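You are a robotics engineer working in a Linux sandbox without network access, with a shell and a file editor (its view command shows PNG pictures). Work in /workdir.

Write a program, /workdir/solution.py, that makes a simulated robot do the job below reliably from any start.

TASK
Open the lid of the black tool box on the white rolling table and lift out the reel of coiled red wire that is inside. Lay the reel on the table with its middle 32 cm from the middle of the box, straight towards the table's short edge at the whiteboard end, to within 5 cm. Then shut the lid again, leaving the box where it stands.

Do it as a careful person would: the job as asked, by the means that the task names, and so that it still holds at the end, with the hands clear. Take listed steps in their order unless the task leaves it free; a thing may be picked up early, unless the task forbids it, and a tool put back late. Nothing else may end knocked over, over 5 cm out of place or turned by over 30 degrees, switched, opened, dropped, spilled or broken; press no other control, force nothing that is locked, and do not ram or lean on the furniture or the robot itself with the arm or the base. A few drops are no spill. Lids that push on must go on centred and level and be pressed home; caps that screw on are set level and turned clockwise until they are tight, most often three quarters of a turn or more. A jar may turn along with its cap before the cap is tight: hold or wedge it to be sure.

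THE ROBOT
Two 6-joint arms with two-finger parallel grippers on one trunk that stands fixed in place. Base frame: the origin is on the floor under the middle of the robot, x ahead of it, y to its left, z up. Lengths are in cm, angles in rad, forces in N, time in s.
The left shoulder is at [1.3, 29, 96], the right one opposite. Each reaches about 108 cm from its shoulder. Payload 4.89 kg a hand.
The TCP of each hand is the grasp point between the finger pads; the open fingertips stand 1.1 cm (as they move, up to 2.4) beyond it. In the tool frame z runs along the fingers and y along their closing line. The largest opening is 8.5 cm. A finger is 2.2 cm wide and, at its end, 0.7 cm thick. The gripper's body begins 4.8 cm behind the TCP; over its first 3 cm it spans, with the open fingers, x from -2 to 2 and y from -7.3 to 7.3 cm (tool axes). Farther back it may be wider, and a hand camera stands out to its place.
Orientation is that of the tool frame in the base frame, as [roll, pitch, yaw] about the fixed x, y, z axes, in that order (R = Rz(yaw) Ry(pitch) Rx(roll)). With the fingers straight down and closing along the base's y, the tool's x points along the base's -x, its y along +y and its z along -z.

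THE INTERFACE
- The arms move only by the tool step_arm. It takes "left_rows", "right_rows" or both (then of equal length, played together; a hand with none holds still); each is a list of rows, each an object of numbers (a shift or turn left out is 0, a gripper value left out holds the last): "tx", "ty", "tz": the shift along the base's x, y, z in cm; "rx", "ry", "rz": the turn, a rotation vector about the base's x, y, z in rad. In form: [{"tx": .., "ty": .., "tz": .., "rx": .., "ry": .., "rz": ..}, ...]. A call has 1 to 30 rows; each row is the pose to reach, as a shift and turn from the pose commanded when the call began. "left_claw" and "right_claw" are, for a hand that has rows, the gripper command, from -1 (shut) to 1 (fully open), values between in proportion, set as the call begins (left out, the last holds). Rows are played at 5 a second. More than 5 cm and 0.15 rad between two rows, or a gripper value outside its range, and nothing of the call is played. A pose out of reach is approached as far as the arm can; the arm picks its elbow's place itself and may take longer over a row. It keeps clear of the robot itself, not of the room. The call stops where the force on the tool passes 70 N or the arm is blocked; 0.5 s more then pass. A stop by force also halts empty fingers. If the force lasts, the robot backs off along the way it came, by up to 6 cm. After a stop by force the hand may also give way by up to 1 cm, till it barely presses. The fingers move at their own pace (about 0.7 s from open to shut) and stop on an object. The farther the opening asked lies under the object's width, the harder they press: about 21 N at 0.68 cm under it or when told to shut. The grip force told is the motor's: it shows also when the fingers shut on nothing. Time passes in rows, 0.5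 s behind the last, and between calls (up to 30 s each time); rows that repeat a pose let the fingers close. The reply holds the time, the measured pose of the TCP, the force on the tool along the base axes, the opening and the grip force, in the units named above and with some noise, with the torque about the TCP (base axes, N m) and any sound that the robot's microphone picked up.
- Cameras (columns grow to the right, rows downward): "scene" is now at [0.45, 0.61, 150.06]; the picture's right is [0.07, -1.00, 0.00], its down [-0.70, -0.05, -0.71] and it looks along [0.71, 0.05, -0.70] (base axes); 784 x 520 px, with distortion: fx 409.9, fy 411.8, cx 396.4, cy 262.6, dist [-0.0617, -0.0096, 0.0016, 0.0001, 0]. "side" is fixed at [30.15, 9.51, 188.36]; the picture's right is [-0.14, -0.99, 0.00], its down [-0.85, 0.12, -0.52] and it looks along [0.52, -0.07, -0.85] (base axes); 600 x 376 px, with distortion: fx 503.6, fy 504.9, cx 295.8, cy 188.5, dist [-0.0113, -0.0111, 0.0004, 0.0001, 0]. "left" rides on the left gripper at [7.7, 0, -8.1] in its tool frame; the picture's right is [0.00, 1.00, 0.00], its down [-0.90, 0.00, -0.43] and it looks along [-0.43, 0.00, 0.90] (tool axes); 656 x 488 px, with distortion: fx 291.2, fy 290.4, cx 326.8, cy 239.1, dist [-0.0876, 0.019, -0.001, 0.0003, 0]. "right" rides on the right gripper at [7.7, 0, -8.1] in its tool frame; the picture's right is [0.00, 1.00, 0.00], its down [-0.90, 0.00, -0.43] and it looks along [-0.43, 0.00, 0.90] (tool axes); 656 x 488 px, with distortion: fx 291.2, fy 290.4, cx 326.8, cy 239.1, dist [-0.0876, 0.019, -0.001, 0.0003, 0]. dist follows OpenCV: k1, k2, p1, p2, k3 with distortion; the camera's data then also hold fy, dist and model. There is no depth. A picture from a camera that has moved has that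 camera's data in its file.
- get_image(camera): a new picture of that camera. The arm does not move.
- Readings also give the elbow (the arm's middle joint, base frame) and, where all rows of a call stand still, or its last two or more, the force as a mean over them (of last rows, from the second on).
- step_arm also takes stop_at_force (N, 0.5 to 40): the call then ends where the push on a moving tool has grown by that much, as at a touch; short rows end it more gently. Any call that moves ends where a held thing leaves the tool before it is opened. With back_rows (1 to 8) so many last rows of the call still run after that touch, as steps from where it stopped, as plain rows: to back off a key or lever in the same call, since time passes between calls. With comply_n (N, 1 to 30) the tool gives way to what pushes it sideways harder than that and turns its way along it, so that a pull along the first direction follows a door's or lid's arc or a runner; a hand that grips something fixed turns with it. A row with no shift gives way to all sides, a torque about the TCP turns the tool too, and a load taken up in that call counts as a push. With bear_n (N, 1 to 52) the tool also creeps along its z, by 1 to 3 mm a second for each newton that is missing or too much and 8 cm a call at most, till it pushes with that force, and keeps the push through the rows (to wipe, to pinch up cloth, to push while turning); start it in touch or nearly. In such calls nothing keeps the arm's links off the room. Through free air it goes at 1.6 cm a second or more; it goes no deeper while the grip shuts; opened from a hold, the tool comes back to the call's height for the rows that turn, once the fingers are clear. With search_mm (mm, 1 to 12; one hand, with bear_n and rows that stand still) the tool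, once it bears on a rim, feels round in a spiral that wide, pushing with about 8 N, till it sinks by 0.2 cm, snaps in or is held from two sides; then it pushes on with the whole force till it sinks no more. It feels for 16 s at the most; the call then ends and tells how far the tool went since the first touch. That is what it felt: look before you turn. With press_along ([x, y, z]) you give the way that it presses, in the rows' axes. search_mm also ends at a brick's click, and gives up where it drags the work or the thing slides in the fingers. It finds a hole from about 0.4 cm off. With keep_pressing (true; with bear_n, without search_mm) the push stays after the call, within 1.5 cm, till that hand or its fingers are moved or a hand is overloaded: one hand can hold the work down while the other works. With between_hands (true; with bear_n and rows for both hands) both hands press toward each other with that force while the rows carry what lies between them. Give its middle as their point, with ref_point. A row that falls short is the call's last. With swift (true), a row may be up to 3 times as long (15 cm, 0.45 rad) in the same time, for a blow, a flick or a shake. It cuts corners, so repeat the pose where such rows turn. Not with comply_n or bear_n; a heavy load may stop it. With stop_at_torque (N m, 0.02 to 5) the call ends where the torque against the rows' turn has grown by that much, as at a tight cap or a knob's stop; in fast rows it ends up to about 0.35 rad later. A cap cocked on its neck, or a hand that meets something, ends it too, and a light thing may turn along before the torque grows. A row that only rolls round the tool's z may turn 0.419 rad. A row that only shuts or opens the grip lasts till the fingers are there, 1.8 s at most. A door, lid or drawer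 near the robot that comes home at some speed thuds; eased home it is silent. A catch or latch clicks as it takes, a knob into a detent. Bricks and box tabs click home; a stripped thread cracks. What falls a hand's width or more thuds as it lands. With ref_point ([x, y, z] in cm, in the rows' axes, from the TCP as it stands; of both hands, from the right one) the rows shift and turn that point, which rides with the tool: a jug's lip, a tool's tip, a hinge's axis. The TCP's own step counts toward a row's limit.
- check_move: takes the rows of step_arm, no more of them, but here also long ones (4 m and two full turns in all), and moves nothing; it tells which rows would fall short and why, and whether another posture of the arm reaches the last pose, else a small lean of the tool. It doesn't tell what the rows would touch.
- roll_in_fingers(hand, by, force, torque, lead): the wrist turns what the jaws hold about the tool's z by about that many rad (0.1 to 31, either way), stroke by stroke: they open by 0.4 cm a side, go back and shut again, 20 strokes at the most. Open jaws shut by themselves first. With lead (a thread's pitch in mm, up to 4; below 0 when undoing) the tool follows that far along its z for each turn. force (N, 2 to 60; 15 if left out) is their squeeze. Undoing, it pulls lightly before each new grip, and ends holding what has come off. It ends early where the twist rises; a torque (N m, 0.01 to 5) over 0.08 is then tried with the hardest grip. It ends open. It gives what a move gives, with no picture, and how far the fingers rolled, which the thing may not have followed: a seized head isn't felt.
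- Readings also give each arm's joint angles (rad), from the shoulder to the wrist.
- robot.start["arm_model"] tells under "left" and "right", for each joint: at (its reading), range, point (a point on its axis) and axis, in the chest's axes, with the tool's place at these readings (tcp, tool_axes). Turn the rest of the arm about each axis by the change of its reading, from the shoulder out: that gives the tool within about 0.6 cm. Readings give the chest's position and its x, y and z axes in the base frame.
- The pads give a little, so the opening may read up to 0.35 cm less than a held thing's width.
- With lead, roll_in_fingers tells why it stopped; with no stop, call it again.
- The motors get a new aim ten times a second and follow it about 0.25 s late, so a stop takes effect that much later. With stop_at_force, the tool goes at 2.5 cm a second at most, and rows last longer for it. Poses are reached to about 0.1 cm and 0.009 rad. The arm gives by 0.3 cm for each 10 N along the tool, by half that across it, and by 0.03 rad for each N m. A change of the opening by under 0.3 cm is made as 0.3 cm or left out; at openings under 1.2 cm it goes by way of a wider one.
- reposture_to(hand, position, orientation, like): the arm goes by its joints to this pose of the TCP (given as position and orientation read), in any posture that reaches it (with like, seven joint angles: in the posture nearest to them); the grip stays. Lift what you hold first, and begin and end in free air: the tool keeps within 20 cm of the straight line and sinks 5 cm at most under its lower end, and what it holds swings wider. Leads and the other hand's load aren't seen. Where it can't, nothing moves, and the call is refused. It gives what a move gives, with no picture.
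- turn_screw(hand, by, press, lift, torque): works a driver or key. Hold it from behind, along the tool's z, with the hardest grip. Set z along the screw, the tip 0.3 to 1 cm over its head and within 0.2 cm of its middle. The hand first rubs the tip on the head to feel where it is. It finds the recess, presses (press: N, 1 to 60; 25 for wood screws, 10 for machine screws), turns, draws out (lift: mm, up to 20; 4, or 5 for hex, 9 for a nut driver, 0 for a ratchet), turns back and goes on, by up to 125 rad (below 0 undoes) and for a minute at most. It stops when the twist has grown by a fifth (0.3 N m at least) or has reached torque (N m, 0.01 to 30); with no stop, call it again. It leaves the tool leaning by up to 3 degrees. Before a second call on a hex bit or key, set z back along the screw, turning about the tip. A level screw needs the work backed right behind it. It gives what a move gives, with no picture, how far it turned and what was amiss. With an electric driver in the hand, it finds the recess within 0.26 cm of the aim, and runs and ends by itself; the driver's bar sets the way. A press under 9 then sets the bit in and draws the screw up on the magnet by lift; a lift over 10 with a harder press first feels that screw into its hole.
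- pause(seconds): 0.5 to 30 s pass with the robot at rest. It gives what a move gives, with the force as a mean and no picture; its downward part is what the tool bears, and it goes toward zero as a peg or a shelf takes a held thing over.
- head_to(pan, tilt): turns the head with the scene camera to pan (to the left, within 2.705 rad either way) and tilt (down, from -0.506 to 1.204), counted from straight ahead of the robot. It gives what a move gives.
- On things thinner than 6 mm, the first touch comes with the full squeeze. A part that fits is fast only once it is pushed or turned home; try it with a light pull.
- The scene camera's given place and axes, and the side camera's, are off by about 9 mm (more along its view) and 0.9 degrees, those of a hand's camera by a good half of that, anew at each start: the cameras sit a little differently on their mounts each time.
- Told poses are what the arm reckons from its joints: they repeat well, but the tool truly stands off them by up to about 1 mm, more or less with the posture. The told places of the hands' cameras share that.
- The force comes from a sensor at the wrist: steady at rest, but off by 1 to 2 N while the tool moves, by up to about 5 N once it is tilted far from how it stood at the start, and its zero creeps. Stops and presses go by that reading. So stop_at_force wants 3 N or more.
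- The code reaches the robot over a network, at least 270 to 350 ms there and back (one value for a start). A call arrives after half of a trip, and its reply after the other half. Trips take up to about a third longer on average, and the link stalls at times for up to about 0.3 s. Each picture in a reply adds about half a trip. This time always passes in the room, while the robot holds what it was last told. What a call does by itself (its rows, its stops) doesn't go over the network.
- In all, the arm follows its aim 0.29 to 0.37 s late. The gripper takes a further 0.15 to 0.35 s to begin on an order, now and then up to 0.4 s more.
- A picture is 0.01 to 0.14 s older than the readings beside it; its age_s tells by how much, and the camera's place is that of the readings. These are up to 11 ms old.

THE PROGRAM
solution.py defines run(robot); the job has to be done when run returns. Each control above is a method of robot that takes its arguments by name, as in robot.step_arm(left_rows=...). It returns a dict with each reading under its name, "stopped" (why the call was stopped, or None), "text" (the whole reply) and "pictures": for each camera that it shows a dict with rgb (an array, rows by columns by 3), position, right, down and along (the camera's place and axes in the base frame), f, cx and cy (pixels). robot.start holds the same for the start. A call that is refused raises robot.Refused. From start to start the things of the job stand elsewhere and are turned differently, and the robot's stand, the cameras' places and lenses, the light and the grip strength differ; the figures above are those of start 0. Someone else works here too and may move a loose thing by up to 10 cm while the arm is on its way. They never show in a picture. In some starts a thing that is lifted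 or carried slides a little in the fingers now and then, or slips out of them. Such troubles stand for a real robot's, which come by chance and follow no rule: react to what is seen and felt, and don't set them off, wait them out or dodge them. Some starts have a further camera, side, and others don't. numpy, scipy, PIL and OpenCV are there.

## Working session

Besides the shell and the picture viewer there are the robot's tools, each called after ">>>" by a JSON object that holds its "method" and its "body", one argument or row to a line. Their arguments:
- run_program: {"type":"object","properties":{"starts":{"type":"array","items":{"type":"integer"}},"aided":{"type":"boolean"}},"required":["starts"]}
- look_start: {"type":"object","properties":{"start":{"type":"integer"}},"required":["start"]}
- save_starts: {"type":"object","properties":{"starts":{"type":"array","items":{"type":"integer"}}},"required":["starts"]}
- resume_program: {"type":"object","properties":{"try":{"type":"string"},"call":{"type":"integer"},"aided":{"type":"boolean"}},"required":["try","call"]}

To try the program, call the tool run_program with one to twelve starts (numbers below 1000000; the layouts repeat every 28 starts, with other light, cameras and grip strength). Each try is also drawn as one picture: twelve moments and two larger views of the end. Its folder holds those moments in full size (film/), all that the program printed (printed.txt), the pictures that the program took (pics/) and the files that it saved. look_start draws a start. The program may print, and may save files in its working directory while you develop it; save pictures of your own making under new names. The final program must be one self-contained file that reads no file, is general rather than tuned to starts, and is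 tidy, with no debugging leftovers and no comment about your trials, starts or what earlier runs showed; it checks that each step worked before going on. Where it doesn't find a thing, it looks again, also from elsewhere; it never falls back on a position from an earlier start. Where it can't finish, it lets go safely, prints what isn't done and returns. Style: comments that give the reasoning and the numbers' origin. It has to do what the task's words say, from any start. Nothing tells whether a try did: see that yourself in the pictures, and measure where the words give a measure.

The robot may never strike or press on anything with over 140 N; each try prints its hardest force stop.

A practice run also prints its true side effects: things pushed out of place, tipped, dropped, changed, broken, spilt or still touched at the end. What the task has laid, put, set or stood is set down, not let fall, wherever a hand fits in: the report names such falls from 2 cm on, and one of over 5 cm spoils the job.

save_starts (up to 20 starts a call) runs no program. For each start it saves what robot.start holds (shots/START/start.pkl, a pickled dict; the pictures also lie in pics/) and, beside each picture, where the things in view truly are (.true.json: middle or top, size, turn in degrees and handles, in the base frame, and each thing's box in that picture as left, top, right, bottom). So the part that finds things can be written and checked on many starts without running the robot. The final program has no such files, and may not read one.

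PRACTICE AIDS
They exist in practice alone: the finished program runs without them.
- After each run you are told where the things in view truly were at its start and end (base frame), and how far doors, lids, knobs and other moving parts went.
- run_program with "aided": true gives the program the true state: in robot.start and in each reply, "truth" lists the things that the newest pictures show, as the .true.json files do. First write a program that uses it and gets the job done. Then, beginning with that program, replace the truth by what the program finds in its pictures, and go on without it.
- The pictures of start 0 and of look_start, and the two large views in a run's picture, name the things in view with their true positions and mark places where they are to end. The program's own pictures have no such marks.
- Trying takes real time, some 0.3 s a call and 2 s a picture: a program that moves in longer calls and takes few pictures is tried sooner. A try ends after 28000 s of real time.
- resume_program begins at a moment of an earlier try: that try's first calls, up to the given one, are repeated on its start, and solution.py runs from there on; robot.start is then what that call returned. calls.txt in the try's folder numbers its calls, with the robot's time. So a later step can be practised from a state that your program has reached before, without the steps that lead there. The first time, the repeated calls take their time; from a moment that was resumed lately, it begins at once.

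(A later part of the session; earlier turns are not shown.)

```bash
cd /workdir && cat src/c_vision.py src/d_lid.py
```

```text
# ------------------------------------------------------------------ vision

class View:
    """One picture with its camera model."""

    def __init__(self, picture):
        self.rgb = np.asarray(picture["rgb"], np.float32)
        self.place = np.array(picture["position"], float)
        self.axes = np.array([picture[k] for k in ("right", "down", "along")], float)
        self.focal = np.array([picture["f"], picture.get("fy", picture["f"])])
        self.centre = np.array([picture["cx"], picture["cy"]])
        self.dist = np.array(picture.get("dist", np.zeros(5)), float)
        self.size = np.array(self.rgb.shape[1::-1])
        # Differences of log brightness do not depend on light or exposure.
        self.shade = np.log(cv2.GaussianBlur(self.rgb.mean(axis=2), (0, 0), 0.8) + 10)
        self.hidden = np.zeros(self.shade.shape, np.uint8)

    def flat(self, points):
        """Pinhole coordinates, in which straight edges stay straight."""
        local = (np.asarray(points, float) - self.place) @ self.axes.T
        return local[..., :2] / np.maximum(local[..., 2:], 1e-3)

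    def pixel(self, points):
        # The lens model folds back far outside the picture, hence the clip.
        x, y = np.moveaxis(np.clip(self.flat(points), -1.6, 1.6), -1, 0)
        k1, k2, p1, p2, k3 = self.dist
        r2 = x * x + y * y
        gain = 1 + r2 * (k1 + r2 * (k2 + r2 * k3))
        bent = [x * gain + 2 * p1 * x * y + p2 * (r2 + 2 * x * x),
                y * gain + 2 * p2 * x * y + p1 * (r2 + 2 * y * y)]
        return np.stack(bent, axis=-1) * self.focal + self.centre

    def scale(self, point):
        """Pixels to the centimetre at this point."""
        return self.focal[0] / np.linalg.norm(point - self.place)

    def on_level(self, pixels, height):
        """Where the rays through these pixels meet a level plane."""
        matrix = np.array([[self.focal[0], 0, self.centre[0]],
                           [0, self.focal[1], self.centre[1]], [0, 0, 1]])
        pixels = np.asarray(pixels, float).reshape(-1, 1, 2)
        flat = cv2.undistortPoints(pixels, matrix, self.dist).reshape(-1, 2)
        rays = np.c_[flat, np.ones(len(flat))] @ self.axes
        return self.place + rays * ((height - self.place[2]) / np.minimum(rays[:, 2:], -1e-3))

    def sample(self, pixels, image=None):
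        image = self.shade if image is None else image
        return map_coordinates(image, [pixels[..., 1], pixels[..., 0]], order=1, mode="nearest")

    def shows(self, pixels):
        inside = np.all((pixels > 3) & (pixels < self.size - 4), axis=-1)
        return inside & (self.sample(pixels, self.hidden) == 0)

    def hide(self, spheres):
        """Mark what these spheres (parts of the robot) cover."""
        depth = (spheres[:, :3] - self.place) @ self.axes[2]
        for sphere, ahead in zip(spheres[depth > 2.5], depth[depth > 2.5]):
            sight = unit(sphere[:3] - self.place)
            across = unit(np.cross(sight, self.axes[1]))
            ring = np.outer(CIRCLE[:, 0], across) + np.outer(CIRCLE[:, 1], np.cross(sight, across))
            # The extra centimetre is for the error of the camera's place.
            rim = self.pixel(sphere[:3] + ring * (sphere[3] + min(1.0, 0.04 * ahead)))
            cv2.fillConvexPoly(self.hidden, cv2.convexHull(rim.astype(np.int32)), 1)


CIRCLE = np.array([(np.cos(t), np.sin(t)) for t in np.radians(np.arange(0, 360, 15))])


def rounded_ring(half_u, half_v, z, radius=1.6):
    arc = np.radians([0, 45, 90])
    return [(su * (half_u - radius + radius * np.cos(t)), sv * (half_v - radius + radius * np.sin(t)), z)
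            for su in (-1, 1) for sv in (-1, 1) for t in arc]


# The box as convex parts in its own frame, shut and open.
BODY = np.array(rounded_ring(9.6, 19.2, 0.3) + rounded_ring(10.4, 20.0, 12.3))
COVER = np.array(rounded_ring(10.4, 20.0, 12.4) + rounded_ring(10.0, 19.6, 16.8) + rounded_ring(9.0, 18.6, 17.8))
SHUT = [np.vstack([BODY, COVER])]
OPEN = [BODY, on_lid(COVER - HINGE, OPEN_DEGREES)]
CLASP = np.array([-11.0, 11.2, 12.0])
# The ends of the fully open finger pads, in the tool frame.
PADS = [np.array(list(itertools.product((-1.1, 1.1), (4.26 * side, 4.96 * side), (-0.7, 1.1)))) for side in (-1, 1)]


def grain(shape):
    """The length in which a shape's outline is searched: 1 cm for the box, 0.25 cm for the pads."""
    return np.ptp(np.vstack(shape), axis=0).max() / 40


def outline(view, frame, shape, spacing):
    """Points along a shape's silhouette, their pixels, and their outward normals in the picture."""
    parts = [frame.to_base(part) for part in shape]
    flats = [view.flat(part).astype(np.float32) for part in parts]
    found = []
    for part, flat in zip(parts, flats):
        hull = cv2.convexHull(flat, returnPoints=False)[:, 0]
        points, ahead = [], []
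        for start, end in zip(part[hull], part[np.roll(hull, -1)]):
            count = max(1, round(np.linalg.norm(end - start) / spacing))
            points.append(start + np.outer((np.arange(count) + 0.5) / count, end - start))
            ahead.append(points[-1] + 0.01 * unit(end - start))
        points = np.vstack(points)
        pixels = view.pixel(points)
        normals = (view.pixel(np.vstack(ahead)) - pixels)[:, ::-1] * [1, -1]
        normals /= np.linalg.norm(normals, axis=1, keepdims=True) + 1e-12
        normals *= np.sign(np.sum(normals * (pixels - pixels.mean(axis=0)), axis=1))[:, None]
        # Where two black parts overlap or nearly meet, no edge shows.
        free = np.ones(len(points), bool)
        for other in (cv2.convexHull(f) for f in flats if f is not flat):
            free &= [cv2.pointPolygonTest(other, (x, y), True) < -0.05 for x, y in view.flat(points)]
        found.append(np.c_[points, pixels, normals][free])
    return np.split(np.vstack(found), [3, 5], axis=1)


def outline_contrast(view, frame, shape, reach):
    """Share of the outline that is dark `reach` grains inside and light as far outside (0 to 1)."""
    points, pixels, normals = outline(view, frame, shape, 2 * grain(shape))
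    normals = normals * max(3.0, reach * grain(shape) * view.scale(points.mean(axis=0)))
    seen = view.shows(pixels + normals) & view.shows(pixels - normals)
    if seen.mean() < 0.4:
        return 0.0
    step = view.sample(pixels + normals) - view.sample(pixels - normals)
    return float(np.clip(step[seen] / 0.4, -1, 1).sum() / max(seen.sum(), 0.7 * len(seen)))


def clasp_contrast(view, box):
    """How much lighter the two metal clasps are than the wall between them."""
    shades = [view.sample(view.pixel(box.to_base([CLASP * [1, v, 1]])))[0] for v in (-1, 1, -0.5, 0.5)]
    return min(shades[:2]) - max(shades[2:])


def edge_offsets(view, pixels, normals, reach):
    """For each pixel: how far along its normal the steepest rise of brightness lies, and how steep it is."""
    steps = np.arange(-reach - 1, reach + 1.01, 0.5)
    shade = view.sample(pixels[:, None] + steps[:, None] * normals[:, None])
    rise = shade[:, 4:] - shade[:, :-4]
    best = np.argmax(rise * (1 - 0.3 * np.abs(steps[2:-2]) / reach), axis=1)
    return steps[2:-2][best], rise[np.arange(len(best)), best]


def fit_outline(view, frame, shape, free):
    """Move a dark shape till its outline fits the picture, starting within 3 grains of it.

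    `free` names what may change: x, y, z and h (the heading).
    """
    ways = np.eye(4)[["xyzh".index(letter) for letter in free]]
    for slack in (3.0, 2.1, 1.5, 0.9, 0.9):
        points, pixels, normals = outline(view, frame, shape, grain(shape))
        scale = grain(shape) * view.scale(points.mean(axis=0))
        reach = max(3, round(slack * scale))
        offsets, rise = edge_offsets(view, pixels, normals, reach)
        keep = (rise > 0.06) & view.shows(pixels + reach * normals) & view.shows(pixels - reach * normals)
        if keep.sum() < 25:
            break
        local, normals = frame.to_local(points[keep]), normals[keep]
        edges = pixels[keep] + offsets[keep, None] * normals

        def moved(change):
            return Frame(frame.origin + change @ ways[:, :3], frame.heading + change @ ways[:, 3])

        def misses(change):
            return np.sum((view.pixel(moved(change).to_base(local)) - edges) * normals, axis=1) / scale

        frame = moved(least_squares(misses, np.zeros(len(free)), loss="cauchy", f_scale=slack / 3).x)
    return frame


def best_fit(view, guesses, shape, free):
    """Fit the likeliest of many guesses; return the best fit's outline contrast, and the fit."""
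    guesses = sorted(guesses, key=lambda frame: -outline_contrast(view, frame, shape, 2.0))
    fits = [fit_outline(view, frame, shape, free) for frame in guesses[:3]]
    return max(((outline_contrast(view, frame, shape, 0.7), frame) for frame in fits), key=lambda fit: fit[0])


def find_pads(view):
    """How far from their place the open pads seem to be, in a view placed in the tool frame; or None."""
    guesses = [Frame(shift, 0) for shift in itertools.product(np.arange(-1.5, 1.6, 0.5), repeat=3)]
    contrast, pads = best_fit(view, guesses, PADS, "xyz")
    DBG('pads',None,contrast,pads.origin,pads.heading)
    # About 40% of this outline runs over the dark fingers and gives no contrast.
    return pads.origin if contrast > 0.35 and np.linalg.norm(pads.origin) < 2.8 else None


def search_box(view):
    """The shut box anywhere on a table top in this picture, or None."""
    # Places whose inside is dark are shortlisted, then judged by their outline.
    columns, rows = np.meshgrid(np.arange(0, view.size[0], 7), np.arange(0, view.size[1], 7))
    middles = view.on_level(np.c_[columns.ravel(), rows.ravel()], TABLE_HEIGHT + 9) - 9 * UP
    middles = middles[np.linalg.norm(middles[:, :2], axis=1) < 140]
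    inside = np.array(list(itertools.product((-7, 7), (-16, -8, 0, 8, 16), (3, 14))))
    around = np.array([(u, v, 0) for u in (-13, 0) for v in (-25, 25)] + [(-14, v, 0) for v in (-12, 0, 12)])
    shortlist = []
    for heading in range(-90, 90, 10):
        axes = turn(UP, heading)
        dark = view.pixel(middles[:, None] + inside @ axes.T)
        light = view.pixel(middles[:, None] + around @ axes.T)
        score = (np.median(view.sample(light), axis=1) - np.percentile(view.sample(dark), 85, axis=1))
        score[view.shows(dark).mean(axis=1) < 0.6] = -9
        shortlist += [(score[i], Frame(middles[i], heading)) for i in np.argsort(-score)[:25]]
    if not shortlist:
        return None
    shortlist.sort(key=lambda entry: -entry[0])
    # The height is left free only to take up the error of the camera's place.
    contrast, box = best_fit(view, [box for _, box in shortlist[:150]], SHUT, "xyzh")
    DBG('search',None,contrast,clasp_contrast(view, box),box.origin[2])
    if contrast < 0.7 or clasp_contrast(view, box) < 0.15 or abs(box.origin[2] - TABLE_HEIGHT) > 8:
        return None
    return Frame([*box.origin[:2], TABLE_HEIGHT], box.heading)


def locate_box(view, guess):
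    """The box within 12 cm of a guess, and whether its lid is open; None if it is not there."""
    guesses = [guess.shifted([u, v, 0]) for u, v in itertools.product(range(-12, 13, 3), repeat=2)]
    fits = [best_fit(view, guesses, shape, "xyh") for shape in (SHUT, OPEN)]
    DBG('locate',None,fits[0][0],fits[1][0])
    is_open = fits[1][0] > fits[0][0]
    contrast, box = fits[is_open]
    return (box, is_open) if contrast > 0.7 else None


def find_table(view, box):
    """The table's heading, from the long straight edge in front of the box; None if there is none."""
    u, v = np.meshgrid(np.arange(-45, -12, 0.5), np.arange(-60, 60, 1.0), indexing="ij")

    def edge_length(frame):
        pixels = view.pixel(frame.to_base(np.dstack([u, v, np.zeros(u.shape)])))
        shade, seen = view.sample(pixels), view.shows(pixels)
        lengths = (np.minimum(np.abs(shade[2:] - shade[:-2]) / 0.15, 1) * (seen[2:] & seen[:-2])).sum(axis=1)
        return lengths.max() - np.median(lengths)

    table = max((Frame(box.origin, box.heading + degrees) for degrees in np.arange(-45, 45)), key=edge_length)
    DBG('table',None,table.heading-box.heading,edge_length(table))
    return table.heading if edge_length(table) > 55 else None


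def find_reel(view, box):
    """The spot (on the table's level) under the reel, if it lies flat in the box or near it; else None.

    The picture is redrawn as from straight above, at the height of the upper
    flange. There the reel is a light ring round a dark red hole, 1.8 cm wide.
    """
    cell = 0.15
    u, v = np.meshgrid(np.arange(-23, 35, cell), np.arange(-48, 21, cell), indexing="ij")
    pixels = view.pixel(box.to_base(np.dstack([u, v, np.full(u.shape, REEL_HEIGHT + BOX_FLOOR / 2)])))
    shade = view.sample(pixels)
    red, green = (np.log(view.sample(pixels, cv2.blur(view.rgb[..., i], (3, 3))) + 10) for i in (0, 1))
    x, y = np.mgrid[-17:18, -17:18] * cell
    radius, sector = np.hypot(x, y), np.floor(np.arctan2(y, x) / (np.pi / 4)) % 8
    hole, ring = radius < 0.7, (radius > 1.2) & (radius < 2.4)

    def mean(image, mask):
        return cv2.filter2D(image.astype(np.float32), -1, (mask / mask.sum()).astype(np.float32))

    darker = np.min([mean(shade, ring & (sector == k)) for k in range(8)], axis=0) - mean(shade, hole)
    redder = mean(red - green, hole) - mean(red - green, ring)
    score = np.minimum(darker, 3 * redder) * (mean(view.shows(pixels), ring) > 0.9)
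    best = np.unravel_index(np.argmax(score), score.shape)
    DBG('reel',None,np.array([u[best],v[best],score[best],darker[best],redder[best],score[np.hypot(u-u[best],v-v[best])>3].max()]))
    if score[best] < 0.3:
        return None
    near = (np.hypot(u - u[best], v - v[best]) < 1.0) & (score > 0.7 * score[best])
    return box.to_base([u[near].mean(), v[near].mean(), 0])

# --------------------------------------------------------------------- lid

FEEL_OPENING = 3.6      # takes in the lip even if its height is 1.3 cm off
EDGE_OPENING = 5.0      # takes in the lid's edge with 1.8 cm to spare on each side
OFF_MIDDLE = 1.8        # where the 7 cm wide lip is pinched, so that the bracing wrist clears the box's corner
LIP_LAG = -8.0          # level fingers would hang the wrist down to the table's edge
PROP_DEGREES = 50.0     # well short of the lid's balance at about 62 degrees
AJAR_DEGREES = 2.5      # here the lid comes to lie on its catch
PRESS_SPOT = np.array([-6.5, 0.0, 17.9])    # on the shut lid, between its front and its handle


class Lid:
    """Opens and shuts the lid with one hand, while the other braces or props.

    A hand that turned with the lid all the way would end out of reach, so there
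    are two grips: on the lip's faces, the only hold a shut lid gives, and from
    the open side on wall and lip together (the edge). The `lag` of a grip is
    the angle by which the fingers rise from the plane of the lid's rim.
    """

    def __init__(self, box, hand, helper):
        self.box, self.hand, self.helper = box, hand, helper
        self.grip, self.propped = None, False       # what holds the lid just now
        # The two hands come in from either side, as far as the wrist allows, to make room.
        for self.lip_slant in (-20, -15, -10):
            if hand.ease([self.lip_pose(), self.lip_pose(gap=4.0)]) > 0.27:
                break
        # The less the lag changes on the way, the less the edge has to slide in the pinch.
        for self.last_pitch, self.edge_slant in itertools.product(range(40, 10, -5), (0, -10, -20, -30)):
            edge = [self.edge_pose(PROP_DEGREES), self.edge_pose(OPEN_DEGREES)]
            if hand.ease(edge) > 0.5:
                break
        others = [self.lip_pose(), self.lip_pose(PROP_DEGREES), raised(self.press_pose(), 8)]
        self.in_reach = min(hand.ease(edge + others), helper.ease([self.brace_pose(), self.prop_pose()])) > 0

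    def finger_pose(self, tip, degrees, lag, slant, opening):
        """Jaws one above the other, the leading corners of their tips round `tip` (lid frame)."""
        box, side = self.box, self.hand.side
        axes = tool_axes(box.heading + slant * side, 0, 90 * side)
        lead = np.max(tip_corners(axes, opening) @ box.back) * box.back
        lead += (tip_reach(opening) * axes[:, 2] @ box.left) * box.left
        tipped = turn(box.left, degrees - lag)
        return box.to_base(on_lid(tip, degrees)) - tipped @ lead, tipped @ axes

    def lip_pose(self, degrees=0.0, gap=0.05, rise=0.0, opening=LIP_THICKNESS):
        tip = [LID_FRONT - gap, OFF_MIDDLE * self.helper.side, LIP_MIDDLE + rise]
        return self.finger_pose(tip, degrees, LIP_LAG, self.lip_slant, opening)

    def edge_pose(self, degrees):
        """Pinching the edge. With the tips 1.4 cm past the lip the outer one just clears the wall."""
        # A pinch at under 50 degrees of lag squeezes the edge out, while
        # fingers that point up by over 12 degrees hang the wrist down to the table.
        lag = degrees - np.interp(degrees, [PROP_DEGREES, OPEN_DEGREES], [-12, self.last_pitch])
        along, _, across = turn([0, 1, 0], -lag).T
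        width = (LIP_CORNER - RIM_CORNER) @ across
        return self.finger_pose(LIP_CORNER + 1.4 * along - width / 2 * across, degrees, lag,
                                self.edge_slant, width)

    def brace_pose(self, gap=0.0, aside=0.0):
        """Shut fingertips on the front wall under the lip, the hand clear of wall, table and other hand."""
        side = self.helper.side
        axes = tool_axes(self.box.heading - 55 * side, 32, -75 * side)
        corners = tip_corners(axes, 0)
        spot = self.box.to_base(BRACE_SPOT + [-gap, (OFF_MIDDLE + aside) * side, 0])
        return spot - corners[np.argmax(corners @ self.box.back)], axes

    def prop_pose(self, degrees=PROP_DEGREES, gap=0.0):
        """Shut fingers, 2.2 cm deep under the rim near the lid's corner."""
        side = self.helper.side
        axes = tool_axes(self.box.heading - 40 * side, 10, -90 * side)
        rim = self.box.to_base(on_lid(RIM_CORNER + [0, 14 * side, 0], degrees))
        return rim - (0.9 + gap) * UP - (tip_reach(0) - 2.2) * axes[:, 2], axes

    def press_pose(self):
        """Shut fingertips on the shut lid; leaning back gives the arm 8 cm more reach."""
        axes = tool_axes(self.box.heading, 70)
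        corners = tip_corners(axes, 0)
        return self.box.to_base(PRESS_SPOT) - corners[np.argmin(corners[:, 2])], axes

    def swing(self, start, end):
        """Follow the lid's arc in the present grip; 3 degrees a row are 5.5 cm a second."""
        angles = np.linspace(start, end, int(abs(end - start) / 3) + 2)
        self.hand.move([self.grip(degrees) for degrees in angles], rest=2)
        if self.hand.opening < 0.4:
            raise Trouble("the lid slipped out of the fingers")

    def pinch(self, grip, least, most):
        if not least < self.hand.jaws(0) < most:
            raise Trouble(f"the jaws shut to {self.hand.opening:.1f} cm, which does not fit the lid")
        self.grip = grip

    def face_lip(self):
        self.hand.travel(self.lip_pose(gap=4.0, rise=14.0), opening=FEEL_OPENING)
        self.hand.rest()
        self.hand.move([self.lip_pose(gap=2.5, opening=FEEL_OPENING)], stop_at_force=6.0)

    def feel_front(self, degrees):
        """With the jaws round the lip, touch the lid's front wall and correct the box's place by it."""
        hand, inward = self.hand, turn(self.box.left, degrees) @ self.box.back
        hand.move([self.lip_pose(degrees, gap=2.0, opening=FEEL_OPENING)], step=1.5)
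        if not hand.touch(3.5 * inward):
            raise Trouble("the fingers did not meet the lid's front")
        off = (hand.measured[0] - self.lip_pose(degrees, opening=FEEL_OPENING)[0]) @ inward
        self.box = self.box.shifted([off / (inward @ self.box.back), 0, 0])

    def feel_height(self):
        """Touch the shut lip with the upper finger and correct the box's height by it."""
        hand = self.hand
        hand.move([self.lip_pose(gap=0.1, opening=FEEL_OPENING)])
        if not hand.touch(-3.2 * UP):
            raise Trouble("the upper finger did not meet the lip")
        # The hand gives way by 0.1 cm after a touch.
        top = hand.measured[0][2] + hand.opening / 2 - 0.1
        self.box = self.box.shifted([0, 0, top - self.box.to_base(HINGE)[2] - LIP_TOP])

    def take_lip(self, degrees):
        self.hand.move([self.lip_pose(degrees)], step=0.5)
        idle = self.idle = self.hand.rest()
        self.pinch(self.lip_pose, 0.5, 1.2)
        return idle

    def take_edge(self, degrees):
        self.hand.move([self.edge_pose(degrees)], step=1.5)
        self.idle = self.hand.rest()
        self.pinch(self.edge_pose, 0.9, 2.0)

    def let_go(self, opening):
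        self.grip = None
        self.hand.jaws(opening)
        self.hand.move([backed(self.hand.pose, 7)], step=2.0)

    def pop_catch(self):
        """Pinch the lip and lift it bit by bit while the hands squeeze the box between lip and foot.

        Alone, the box tips at 10 N on the lip. Each newton of squeeze adds about
        one more, by its leverage and by the brace's friction. As both hands act
        on one upright line and cancel out, the box neither slides nor turns.
        """
        hand, brace, back = self.hand, self.helper, self.box.back
        hand_idle = self.take_lip(0)
        beside = self.brace_pose(gap=1.0, aside=4.0)
        path = [backed(self.brace_pose(gap=4.0, aside=8.0), 12, 12), backed(self.brace_pose(gap=2.0, aside=4.0), 6, 2),
                beside, self.brace_pose(gap=1.0)]
        brace.travel(path[0], opening=0)
        brace.move(path[1:], step=2.0)
        brace_idle = brace.rest()
        brace.move([self.brace_pose(gap=0.1)], step=0.5)
        held, spot = hand.pose, self.brace_pose()
        pull = push = rise = squeeze = lift = risen = 0.0
        for _ in range(40):
            tipping = risen > 0.3 and lift > 8
            wanted = max(6.0, lift - 1.0) + (4.0 if tipping else 0.0)
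            # The two arms in series give 0.06 cm for each newton.
            change = np.clip(0.05 * (wanted - squeeze), -0.05, 0.2)
            push += change if squeeze < 3 else change / 2
            pull += 0 if squeeze < 3 else change / 2
            rise += 0.12 if squeeze > wanted - 3 and not tipping else 0
            stopped = play({hand: [(held[0] - pull * back + rise * UP, held[1])] * 3,
                            brace: [(spot[0] + push * back - rise / 3 * UP, spot[1])] * 3})
            squeeze, lift = (brace_idle - brace.force) @ back, (hand_idle - hand.force)[2]
            risen = hand.measured[0][2] - held[0][2]
            
            # Free of the catch, the lid weighs about 3 N at its lip.
            free = risen > 0.45 and lift < 6.5
            if stopped or free or lift > 42 or hand.opening < 0.4:
                break
        play({hand: [(held[0] + (rise if free else 0) * UP, held[1])] * 2,
              brace: [self.brace_pose(gap=0.3)] * 2})
        brace.move(path[::-1], step=3.0)
        if hand.opening < 0.4:
            raise Trouble("the lip slipped out of the fingers")
        if not free:
            raise Trouble(f"the catch held at {lift:.0f} N")

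    def prop(self):
        """Bring the other hand under the rim, so that this one can change its grip."""
        under = self.prop_pose(gap=1.5)
        self.helper.travel(backed(under, 10), opening=0)
        self.helper.move([under], step=2.0)
        if not self.helper.touch(3.0 * UP):
            raise Trouble("the other hand did not meet the lid's rim")
        self.propped = True
        DBG('propped',self,self.helper.measured[0]-self.prop_pose()[0])

    def unprop(self):
        self.propped = False
        under = self.prop_pose(gap=1.5)
        self.helper.move([under, backed(under, 10)], step=2.0)
        self.helper.park()

    def open(self):
        """Open the lid and ease it onto its stop."""
        self.face_lip()
        self.feel_front(0)
        self.feel_height()
        DBG('lip',self)
        self.pop_catch()
        DBG('popped',self)
        self.swing(4, PROP_DEGREES)
        self.prop()
        self.let_go(FEEL_OPENING)
        self.hand.move([backed(self.edge_pose(PROP_DEGREES), 7)], opening=EDGE_OPENING)
        self.take_edge(PROP_DEGREES)
        DBG('changed',self)
        self.unprop()
        self.swing(PROP_DEGREES, OPEN_DEGREES - 0.5)
        self.let_go(EDGE_OPENING)
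        DBG('open',self)

    def lower(self):
        """Ease the open lid down onto its catch."""
        self.hand.travel(backed(self.edge_pose(OPEN_DEGREES), 10), opening=EDGE_OPENING)
        self.take_edge(OPEN_DEGREES)
        DBG('regrip',self)
        self.swing(OPEN_DEGREES, PROP_DEGREES)
        self.prop()
        self.let_go(EDGE_OPENING)
        self.hand.move([self.lip_pose(PROP_DEGREES, gap=6.0)], opening=FEEL_OPENING)
        DBG('before',self)
        self.feel_front(PROP_DEGREES)
        DBG('felt',self)
        self.take_lip(PROP_DEGREES)
        DBG('changed',self)
        self.unprop()
        self.swing(PROP_DEGREES, AJAR_DEGREES)
        DBG('ajar',self)
        self.grip = None
        self.hand.jaws(FEEL_OPENING)
        self.hand.move([self.lip_pose(gap=2.5, rise=1.0), self.lip_pose(gap=4.0, rise=14.0)], step=2.0)
        DBG('away',self)

    def press_home(self):
        """Press on the lid with shut fingers, harder each time, until it lies at its shut height."""
        hand = self.hand
        shut = self.press_pose()
        hand.travel(raised(shut, 8), opening=0)
        hand.move([raised(shut, 1.8)], step=2.0)
        hand.touch(-2.8 * UP); DBG('first',self,hand.measured[0][2]-shut[0][2])
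        for force in (20.0, 30.0, 40.0):
            met = hand.touch(-2.8 * UP, force)
            DBG('pressed',self,hand.measured[0][2]-shut[0][2])
            hand.move([raised(shut, 1.0)], step=0.5)
            met = met and hand.touch(-2.0 * UP)
            # Lying on its catch, the lid is 0.65 cm higher at this spot.
            ajar = hand.measured[0][2] - shut[0][2]
            DBG('then',self,ajar)
            if not met or ajar < 0.35:
                break
            hand.move([raised(shut, 1.2)], step=0.5)
        hand.move([raised(shut, 8)])
        if not met:
            raise Trouble("the fingers did not meet the lid's top")
        if ajar >= 0.35:
            raise Trouble(f"the lid stays {ajar:.1f} cm ajar")

    def ease_off(self):
        """After a trouble, bring the lid to a rest with whichever hand has it, and withdraw both."""
        hand, helper = self.hand, self.helper
        if self.grip and hand.opening > 0.4:
            self.propped = False
            helper.withdraw()
            now = min(range(round(OPEN_DEGREES)), key=lambda d: np.linalg.norm(self.grip(d)[0] - hand.pose[0]))
            end = OPEN_DEGREES if self.grip == self.edge_pose else min(now, AJAR_DEGREES)
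            hand.follow([self.grip(degrees) for degrees in np.linspace(now, end, 20)])
        hand.jaws(EDGE_OPENING)
        hand.withdraw()
        if self.propped:
            # At 7 degrees the fingers still fit between the lid and the box.
            helper.follow([self.prop_pose(degrees) for degrees in np.linspace(PROP_DEGREES, 7, 20)])
        helper.withdraw()
```

```bash
cd /workdir && cat src/e_reel.py src/f_job.py dev/dbg.py dev/mk.sh
```

```text
# -------------------------------------------------------------------- reel

CARRY_RISE = 15.5       # takes the reel 3.5 cm over the rim, in case it slides in the fingers


def clearance(spheres, box, degrees):
    """The least gap between these spheres and the box with its lid at this angle."""
    local = box.to_local(spheres[:, :3])
    over_rim = local[:, 2] - HINGE[2]
    # Measured from the middle of the walls, which taper by 0.05 cm per cm.
    out = np.abs(local[:, :2]) - [10.15, 19.75] - 0.05 * np.minimum(over_rim, 0)[:, None]
    level = np.linalg.norm(np.maximum(out, 0), axis=1) - np.minimum(out.max(axis=1), 0)
    walls = np.hypot(level, np.maximum(over_rim, 0)) - LID_WALL / 2
    half = np.array([10.9, 20.0, 4.0])
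    in_lid = (local - HINGE) @ turn([0, 1, 0], degrees) - half * [-1, 0, 1]
    lid = np.linalg.norm(np.maximum(np.abs(in_lid) - half, 0), axis=1)
    return np.min(np.minimum(walls, lid) - spheres[:, 3])


def reel_pose(foot, heading, lean):
    """Jaws across both flanges of the reel that lies on `foot`, the fingertips 0.4 cm over the ground.

    The hand leans about its closing line only, so the reel stays flat in it.
    """
    axes = tool_axes(heading, 90 - lean)
    corners = tip_corners(axes, 2 * REEL_RADIUS)
    pads = (tip_reach(2 * REEL_RADIUS) - 1.0) * axes[:, 2]
    return foot - pads * [1, 1, 0] + (0.4 - corners[:, 2].min()) * UP, axes


def judge(arm, pose, box, degrees):
    """How good a pose at the reel is (0 or less: unusable), and the roll of the last joint there."""
    joints = arm.solve(pose)
    above = None if joints is None else arm.solve(raised(pose, CARRY_RISE), joints)
    if above is None:
        return 0.0, 0.0
    # Beyond 2 cm of room and 0.6 rad of bend in the elbow, more is no better.
    room = clearance(arm.spheres(joints, FULL_OPENING), box, degrees) / 2.0
    return min(room, (min(joints[2], above[2]) - 0.2) / 0.4, 1.0), joints[5]


def plan_carry(arms, start, end, box, degrees):
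    """The arm and the grip (lean, heading at the start, heading at the end) that suit best, or None."""
    headings = box.heading + np.arange(0, 360, 30)
    best, plan = 0.15, None
    for lean, arm in itertools.product((0, -8, 8, -16, 16, -24, 24), arms):
        ceiling = 1 - abs(lean) / 80
        if ceiling <= best:
            break
        picks = [(*judge(arm, reel_pose(start, heading, lean), box, degrees), heading) for heading in headings]
        if max(picks)[0] * ceiling <= best:
            continue
        places = [(*judge(arm, reel_pose(end, heading, lean), box, degrees), heading) for heading in headings]
        for (first, roll, heading), (second, last_roll, last) in itertools.product(picks, places):
            # The wrist has to get from one to the other the short way.
            twist = abs((last - heading + 180) % 360 - 180)
            if twist <= 90 and abs(last_roll - roll) < 2.2:
                score = min(first, second) * ceiling - twist / 1000 - abs(roll) / 100
                if score > best:
                    best, plan = score, (arm, lean, heading, last)
    return plan


def holds_reel(arm):
    # Sunk in the fingers, it is still held by its coil, which is a little narrower than the flanges.
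    return 2 * REEL_RADIUS - 1.5 < arm.opening < 2 * REEL_RADIUS + 0.5


def set_down(arm, pose):
    """From above this pose, lower the held reel until it stands."""
    arm.move([raised(pose, 3.0)], step=2.0)
    # A reel that has slid in the fingers lands early; a second touch tells that from a false stop.
    landed = arm.touch(-4.0 * UP)
    if landed and arm.measured[0][2] > pose[0][2] + 0.5:
        landed = arm.touch((pose[0][2] - 1.0 - arm.pose[0][2]) * UP)
    DBG('landed',None,landed,arm.measured[0]-pose[0],arm.opening)
    if not landed:
        raise Trouble("the reel did not meet the table")


def carry(arm, pick, place):
    """From above the reel: take it, lift it over the rim, set it down, and rise."""
    try:
        arm.move([raised(pick, 5.0)], step=2.0)
        arm.rest()
        arm.move([pick], step=0.4, stop_at_force=5.0)
        arm.jaws(0)
        DBG('gripped',None,arm.opening)
        if not holds_reel(arm):
            raise Trouble(f"the jaws shut to {arm.opening:.1f} cm, not on the reel")
        arm.move([raised(pick, 1.0), raised(pick, CARRY_RISE), raised(place, CARRY_RISE)], step=1.5)
        DBG('carried',None,arm.opening)
        if not holds_reel(arm):
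            raise Trouble("the reel slipped out of the fingers")
        set_down(arm, place)
    except Trouble:
        if holds_reel(arm):
            nearer = min(pick, place, key=lambda pose: np.linalg.norm((pose[0] - arm.pose[0])[:2]))
            arm.follow([raised(nearer, max(3.0, arm.pose[0][2] - nearer[0][2]))], step=1.5)
            set_down(arm, nearer)
        raise
    finally:
        arm.jaws(FULL_OPENING)
        arm.follow([raised(arm.pose, pick[0][2] + CARRY_RISE - arm.pose[0][2])], step=2.0)


# --------------------------------------------------------------------- job

TRIES = 5
HEAD_POSES = [(0.1, 0.65), (0.6, 0.7), (-0.5, 0.7), (0.1, 0.95), (0.1, 0.4)]
# Places of a hand's camera and the points it faces, in the box frame.
BOX_LOOKS = [((-24, 0, 46), (3, 0, 12)), ((-30, -14, 50), (3, 0, 12)), ((-30, 14, 50), (3, 0, 12))]
REEL_LOOKS = [((-12, -6, 42), (0, -6, 0)), ((-16, -32, 42), (0, -32, 0)), ((-12, 10, 42), (0, 10, 0))]


class Job:
    def __init__(self, robot):
        self.robot = robot
        self.arms = [Arm(robot, "left"), Arm(robot, "right")]
        self.box = self.table_heading = self.view = None
        self.is_open, self.latched = False, True

    def nearest(self, point):
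        return sorted(self.arms, key=lambda arm: np.linalg.norm(self.box.to_base(point) - arm.pivots[0]))

    def make_room(self, arm=None):
        for other in self.arms:
            if other is not arm:
                other.park()

    def head_view(self):
        view = View(self.robot.get_image(camera="scene")["pictures"]["scene"])
        for arm in self.arms:
            view.hide(arm.spheres(arm.joints, arm.opening))
        return view

    def hand_views(self, looks, arms):
        """Pictures from each of these places that an arm can reach."""
        for place, target in looks:
            pose = camera_pose(self.box.to_base(place), self.box.to_base(target), self.box.heading)
            for arm in [arm for arm in arms if arm.ease([pose])][:1]:
                self.make_room(arm)
                arm.travel(pose, opening=FULL_OPENING)
                yield arm.look()

    def find_box(self):
        for arm in self.arms:
            arm.calibrate()
            arm.park()
        for pan, tilt in HEAD_POSES:
            self.robot.head_to(pan=pan, tilt=tilt)
            view = self.head_view()
            self.box = search_box(view)
            self.table_heading = find_table(view, self.box) if self.box else None
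            if self.table_heading is not None:
                return
        raise Trouble("no shut black box behind a table's edge is in sight")

    def choose_lid(self):
        arms = self.nearest(HINGE)
        for lid in (Lid(self.box, *arms), Lid(self.box, *arms[::-1])):
            if lid.in_reach:
                return lid
        raise Trouble("the lid is out of reach")

    def survey(self):
        """Look at the box from close by, to learn its place and whether it is open."""
        lid = self.choose_lid()
        for self.view in self.hand_views(BOX_LOOKS, [lid.hand, lid.helper]):
            found = locate_box(self.view, self.box)
            if found:
                box, self.is_open = found
                DBG('survey',None,self.box.to_local(box.origin),box.heading-self.box.heading,self.is_open)
                # A place known by touch is better than a picture's, unless the box has moved since.
                moved = np.linalg.norm(box.origin - self.box.origin) > 1.2 or abs(box.heading - self.box.heading) > 2.5
                if self.latched or moved:
                    self.box = box
                return
        raise Trouble("the box is not where it was seen")

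    def bring_lid(self, wanted_open):
        """Open or shut the lid from whatever state it is in, until a picture shows it so."""
        for tries_left in range(TRIES, -1, -1):
            self.survey()
            if self.is_open == wanted_open and (self.is_open or self.latched):
                return
            if not tries_left:
                raise Trouble("the lid would not " + ("open" if wanted_open else "shut"))
            lid = self.choose_lid()
            self.make_room(lid.hand)
            try:
                if self.is_open:
                    lid.lower()
                if not self.latched:
                    lid.press_home()
                self.latched = not wanted_open
                if wanted_open:
                    lid.open()
                self.box = lid.box
            except Trouble as trouble:
                print(f"Easing off, as {trouble}.")
                lid.ease_off()

    def search_reel(self):
        """Look for the reel in the latest picture, then from other places."""
        for view in itertools.chain([self.view], self.hand_views(REEL_LOOKS, self.nearest(GOAL / 2))):
            reel = find_reel(view, self.box)
            if reel is not None:
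                return reel
        raise Trouble("the reel is not in sight")

    def foot(self, reel):
        inside = np.all(np.abs(self.box.to_local(reel)[:2]) < [10, 20])
        return reel + BOX_FLOOR * inside * UP

    def lay_reel(self):
        """Carry the reel from wherever it is seen, until a picture shows it on its place."""
        goal = Frame(self.box.origin, self.table_heading).to_base(GOAL)
        for _ in range(2 * TRIES):
            reel = self.search_reel()
            if np.linalg.norm(reel - goal) < 2.0:
                return
            plan = plan_carry(self.arms, self.foot(reel), goal, self.box, OPEN_DEGREES * self.is_open)
            if plan is None:
                raise Trouble("the reel is out of reach")
            arm, lean, heading, last_heading = plan
            DBG('plan',None,arm.name,lean,heading-self.box.heading,last_heading-self.box.heading)
            self.make_room(arm)
            arm.travel(raised(reel_pose(self.foot(reel), heading, lean), CARRY_RISE), opening=FULL_OPENING)
            # A last look from right above, as the reel may have been moved meanwhile.
            self.view = arm.look()
            seen = find_reel(self.view, self.box)
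            if seen is None or np.linalg.norm(seen - reel) > 1.5:
                continue
            try:
                carry(arm, reel_pose(self.foot(seen), heading, lean), reel_pose(goal, last_heading, lean))
            except Trouble as trouble:
                print(f"Looking for the reel again, as {trouble}.")
            self.view = arm.look()
        raise Trouble("the reel would not stay on its place")


def run(robot):
    _wrap(robot)
    job = Job(robot)
    steps = [("find the box", job.find_box),
             ("open the lid", lambda: job.bring_lid(True)),
             ("lay the reel on the table", job.lay_reel),
             ("shut the lid", lambda: job.bring_lid(False)),
             ("see that the reel is still on its place", job.lay_reel),
             ("park the hands", job.make_room)]
    for index, (_, step) in enumerate(steps):
        try:
            step()
        except Trouble as trouble:
            print(f"Stopped, as {trouble}. Not done:", "; ".join(name for name, _ in steps[index:]))
            return
    print("The reel lies on its place and the lid is shut.")

np.set_printoptions(precision=2, suppress=True, linewidth=160)
_R={}
def _tr(rep,name):
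    for t in rep.get('truth',[]) or []:
        if t['name']==name: return t
def DBG(label,lid=None,*more):
    robot=_R['robot']; s=''
    if lid is not None:
        h=lid.hand; s=f" w {h.opening} F {lid.box.axes.T@(h.force-getattr(lid,'idle',0))}"
        if 'truth' in robot.start and _R.get('pics',True):
            t=_tr(robot.get_image(camera='side' if 'side' in robot.start['pictures'] else 'scene'),'tool box lid')
            if t:
                a=t['axis']; s+=f" angle {t['now']} hinge-est {lid.box.to_local(t['pivot'])-HINGE} dyaw {np.degrees(np.arctan2(-a[0],a[1]))-lid.box.heading:.1f}"
    print(label+s,*[round(float(m),2) if isinstance(m,(float,np.floating)) else m for m in more])
def _wrap(robot):
    _R['robot']=robot
    f=robot.step_arm
    known=set(robot.start.keys())
    def g(**k):
        r=f(**k)
        for l in r['text'].split('\n'):
            key=l.split(':')[0]
            if key not in known and 'joints allow' not in key and not l.startswith('stopped'): 
                if 'mean' not in l: print('   >>',r['time_s'],l[:150])
        return r
    try: robot.step_arm=g
    except Exception as e: print(e)
#!/bin/bash
cd /workdir; cat src/[a-f]*.py dev/dbg.py $1 > solution.py; python3 -m py_compile solution.py
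```

```bash
cd /workdir && cat dev/t5.py dev/t6.py dev/t8.py dev/pic.py dev/off.py; ls runs; cat runs/024_start0/printed.txt 2>/dev/null | tail -30
```

```text
exec(open('/workdir/dev/pic.py').read())
def DBG(l,_,*a):
    global last; last=a
for d in sorted(sum([glob.glob(f'runs/{p}_start*') for p in sys.argv[1:]],[])):
    i=int(d.split('start')[1]); box,L,R=layout(i%28)
    for fn in sorted(glob.glob(d+'/pics/*_left.png')+glob.glob(d+'/pics/*_right.png')):
        v=load(fn); l=box.to_local(v.place)
        if not (abs(l[0]+24)<7 and abs(l[1])<5 and abs(l[2]-46)<3) or '000_' in fn: continue
        name=fn.split('_')[-1][:-4]; c=sorted(glob.glob(f'runs/022_start{i}/pics/*_{name}.png'))
        w=correct(v,pads_of(c[1] if c else sorted(glob.glob(d+f'/pics/*_{name}.png'))[1]),False)
        guesses=[box.shifted([u+1, y+1, 0]) for u, y in itertools.product(range(-12, 13, 3), repeat=2)]
        out=[best_fit(w,guesses,s,'xyh') for s in (SHUT,OPEN)]; k=int(out[1][0]>out[0][0]); f=out[k][1]
        print(fn[5:],'cal' if c else '   ',f'shut {out[0][0]:.2f} open {out[1][0]:.2f}',box.to_local(f.origin),round(f.heading-box.heading,1))
exec(open('/workdir/dev/pic.py').read())
def DBG(l,_,*a): print(l,np.array(a),end=' ')
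for d in sorted(sum([glob.glob(f'runs/{p}_start*') for p in sys.argv[1:]],[])):
    i=int(d.split('start')[1]); box,L,R=layout(i%28)
    fn=sorted(glob.glob(d+'/pics/*_scene.png'))[1]; v=load(fn); print(d[5:],end=' ')
    for a in (L,R): v.hide(a.spheres(a.solve((a.parking,tool_axes(0,90))),8.5))
    b=search_box(v)
    if b is None: print(None); continue
    h=find_table(v,b); print(box.to_local(b.origin)[:2],round(b.heading-box.heading,1),h and round(h-box.heading,1))
exec(open('/workdir/dev/pic.py').read())
def make(p):
    body=np.array(rounded_ring(p[0],p[1],0.3)+rounded_ring(p[2],p[3],12.3))
    cover=np.array(rounded_ring(p[2],p[3],12.4)+rounded_ring(p[4],p[5],16.8)+rounded_ring(p[6],p[7],17.8))
    return [np.vstack([body,cover])],[body,on_lid(cover-HINGE,105)]
data=[]
for d in sorted(glob.glob('runs/022_*')+glob.glob('runs/024_*')):
    i=int(d.split('start')[1]); box,L,R=layout(i%28)
    for name in ('left','right'):
        fs=sorted(glob.glob(d+f'/pics/*_{name}.png')); pads=None
        for fn in fs[2:]:
            v=load(fn); l=box.to_local(v.place)
            if not (abs(l[0]+26)<9 and abs(l[2]-48)<5): continue
            pads=pads or pads_of(fs[1]); w=correct(v,pads,False)
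            o=[best_fit(w,[box],s,'xyh') for s in (SHUT,OPEN)]; k=int(o[1][0]>o[0][0]); data.append([w,o[k][1],k,box])
print(len(data),sum(d[2] for d in data))
p=np.array([9.6,19.2,10.4,20,10,19.6,9,18.6]); p0=p.copy()
def signed(w,frame,shape,px):
    # signed distance of edge pixels to the union of the hulls
    out=[]
    for part in shape:
        P=frame.to_base(part); h=cv2.convexHull(w.flat(P).astype(np.float32),returnPoints=False)[:,0]
        a=w.flat(P[h]); b=np.roll(a,-1,0); n=(b-a)[:,::-1]*[1,-1]; n/=np.linalg.norm(n,axis=1,keepdims=True)+1e-9
        n*=np.sign(np.sum(n*(a-a.mean(0)),1))[:,None]
        out.append(np.max(np.einsum('ijk,jk->ij',px[:,None]-a[None],n),axis=1))
    return np.min(out,0)*40
for it in range(3):
    obs=[]
    for d in data:
        w,f,k,_=d; pts,px,nm=outline(w,f,make(p)[k],1.5); off,rise=edge_offsets(w,px,nm,7)
        keep=(rise>.12)&w.shows(px+7*nm)&w.shows(px-7*nm); e=(px+off[:,None]*nm)[keep]
        K=np.array([[w.focal[0],0,w.centre[0]],[0,w.focal[1],w.centre[1]],[0,0,1]]); obs.append(cv2.undistortPoints(e.reshape(-1,1,2),K,w.dist).reshape(-1,2))
    def res(x):
        S=make(x[:8]); r=[(x[:8]-p0)*0.5]
        for j,(d,o) in enumerate(zip(data,obs)):
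            c=x[8+3*j:11+3*j]; f=Frame(d[1].origin+[c[0],c[1],0],d[1].heading+c[2]); r.append(signed(d[0],f,S[d[2]],o))
        return np.concatenate(r)
    x=least_squares(res,np.r_[p,np.zeros(3*len(data))],loss='soft_l1',f_scale=.15,max_nfev=8).x; p=x[:8]
    for j,d in enumerate(data): c=x[8+3*j:11+3*j]; d[1]=Frame(d[1].origin+[c[0],c[1],0],d[1].heading+c[2])
    print(p,np.std(res(x)))
for k in (0,1):
    E=np.array([[*d[3].to_local(d[1].origin)[:2],d[1].heading-d[3].heading,outline_contrast(d[0],d[1],make(p)[k],.7)] for d in data if d[2]==k]); print(k,np.median(E,0),E.std(0),E[:,3].min())
exec(open('/workdir/dev/off.py').read())
from PIL import Image
def load(path):
    d=json.load(open(path[:-4]+'.json')); d['rgb']=np.array(Image.open(path).convert('RGB')); v=View(d); v.raw=d
    return v
def hand_mask(v,op=8.5):
    # tool pose from the camera's
    M=np.array([[0,1,0],[-.9,0,-.43],[-.43,0,.9]]); M=Rotation.from_matrix(M).as_matrix()
    axes=v.axes.T@M; place=v.place-axes@[7.7,0,-8.1]; h=hand_spheres(op)[:12]
    v.hide(np.c_[place+h[:,:3]@axes.T,h[:,3]]); return v
def draw(v,items,scale=1.5,gain=1.0):
    im=np.clip(255*(v.rgb/255)**0.6*gain,0,255).astype(np.uint8).copy(); im[v.hidden>0]=im[v.hidden>0]//2+np.array([0,0,60],np.uint8)
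    im=cv2.resize(im,None,fx=scale,fy=scale)
    for box,shape,col in items:
        for p in outline(v,box,shape,1.0)[1]: cv2.circle(im,tuple(int(round(x)) for x in (p+.5)*scale-.5),1,col,-1)
    return im
def tool_view(v):
    M=np.array([[0,1,0],[-.9,0,-.43],[-.43,0,.9]]); M=Rotation.from_matrix(M).as_matrix()
    t=copy.copy(v); t.axes=M; t.place=np.array([7.7,0,-8.1]); t.hidden=v.hidden*0
    return t
import copy
MC=tool_axes(0,0)*0; _a=np.radians(25.5); MC=np.array([[0,1,0],[-np.cos(_a),0,-np.sin(_a)],[-np.sin(_a),0,np.cos(_a)]]); CP=np.array([7.7,0,-8.14])
def tool_view(v):
    t=copy.copy(v); t.axes=MC; t.place=CP; t.hidden=v.hidden*0
    return t
def correct(v,pads,roll=True):
    R=v.axes.T@MC; tcp=v.place-R@CP; t=copy.copy(v); t.hidden=v.hidden*0
    if roll: t.place=tcp+R@pads.to_local(CP); t.axes=MC@pads.axes@R.T
    else: t.place=tcp+R@(CP-pads.origin)
    h=hand_spheres(8.5)[:12]; t.hide(np.c_[tcp+h[:,:3]@R.T,h[:,3]])
    return t
def pads_of(fn):
    return best_fit(tool_view(load(fn)),[Frame(s,0) for s in itertools.product(np.arange(-1.5, 1.6, 0.5), repeat=3)],PADS,'xyz')[1]
import sys,pickle,json,time,glob,types
src=''.join(open(f).read() for f in sorted(glob.glob('/workdir/src/[a-f]*.py')))
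exec(src)
np.set_printoptions(precision=2,suppress=True,linewidth=170)
def DBG(*a): pass
def layout(i):
    st=pickle.load(open(f'/workdir/shots/{i}/start.pkl','rb')); t=json.load(open(f'/workdir/shots/{i}/pics/000_scene.true.json'))['things'][0]
    a=unit(t['axis']); h=np.degrees(np.arctan2(-a[0],a[1])); T=Frame([*t['centre'][:2],74],h).shifted([0.1,0,0])
    rb=types.SimpleNamespace(start=st)
    return T,Arm(rb,'left'),Arm(rb,'right')
003_start2
004_start20
005_start20
006_start18
006_start22
006_start23
006_start26
006_start48
007_start20
008_start20
009_start13
009_start16
009_start19
009_start22
009_start23
009_start26
009_start48
009_start9
010_start13
010_start16
010_start19
010_start26
011_start20
012_start13
012_start26
013_start18
014_start18
015_start19
016_start10
016_start19
016_start8
017_start10
017_start19
017_start2
017_start8
018_start8
019_start8
020_start15
020_start22
020_start27
020_start3
021_start27
022_start0
022_start1
022_start10
022_start11
022_start2
022_start3
022_start4
022_start5
022_start6
022_start7
022_start8
022_start9
023_start0
023_start11
023_start27
023_start3
024_start0
024_start11
024_start27
024_start3
pads 0.59 [ 0.67 -0.47 -0.8 ] 0.0
pads 0.47 [-0.1  -0.28 -0.41] 0.0
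search 1.0 0.78 73.91
table 0.0 81.34
locate 0.94 0.58
survey [0.29 1.13 0.  ] 0.02 False
lip w 3.55 F [-0.8  -3.04  5.3 ]
popped w 0.8 F [ 2.75 -1.39 -2.98]
propped w 0.8 F [ 2.83  1.16 -8.27] [ 0.01 -0.   -0.52]
changed w 1.32 F [ 1.52  0.29 -0.05]
open w 5.08 F [ 0.63  1.28 -4.08]
locate 0.48 0.63
locate 0.48 0.72
survey [-0.02  0.68  0.  ] -0.89 True
reel [-0.35 -7.95  0.53  1.16  0.18  0.13]
plan left 0 60.0 60.0
reel [ 0.55 -7.95  1.04  1.73  0.35  0.19]
gripped 5.55
carried 5.55
landed True [ 0.08 -0.13 -0.05] 5.55
reel [  0.1  -32.25   0.59   1.49   0.2    0.13]
locate 0.51 0.64
locate 0.48 0.7
locate 0.53 0.62
Stopped, as the box is not where it was seen. Not done: shut the lid; see that the reel is still on its place; park the hands
```

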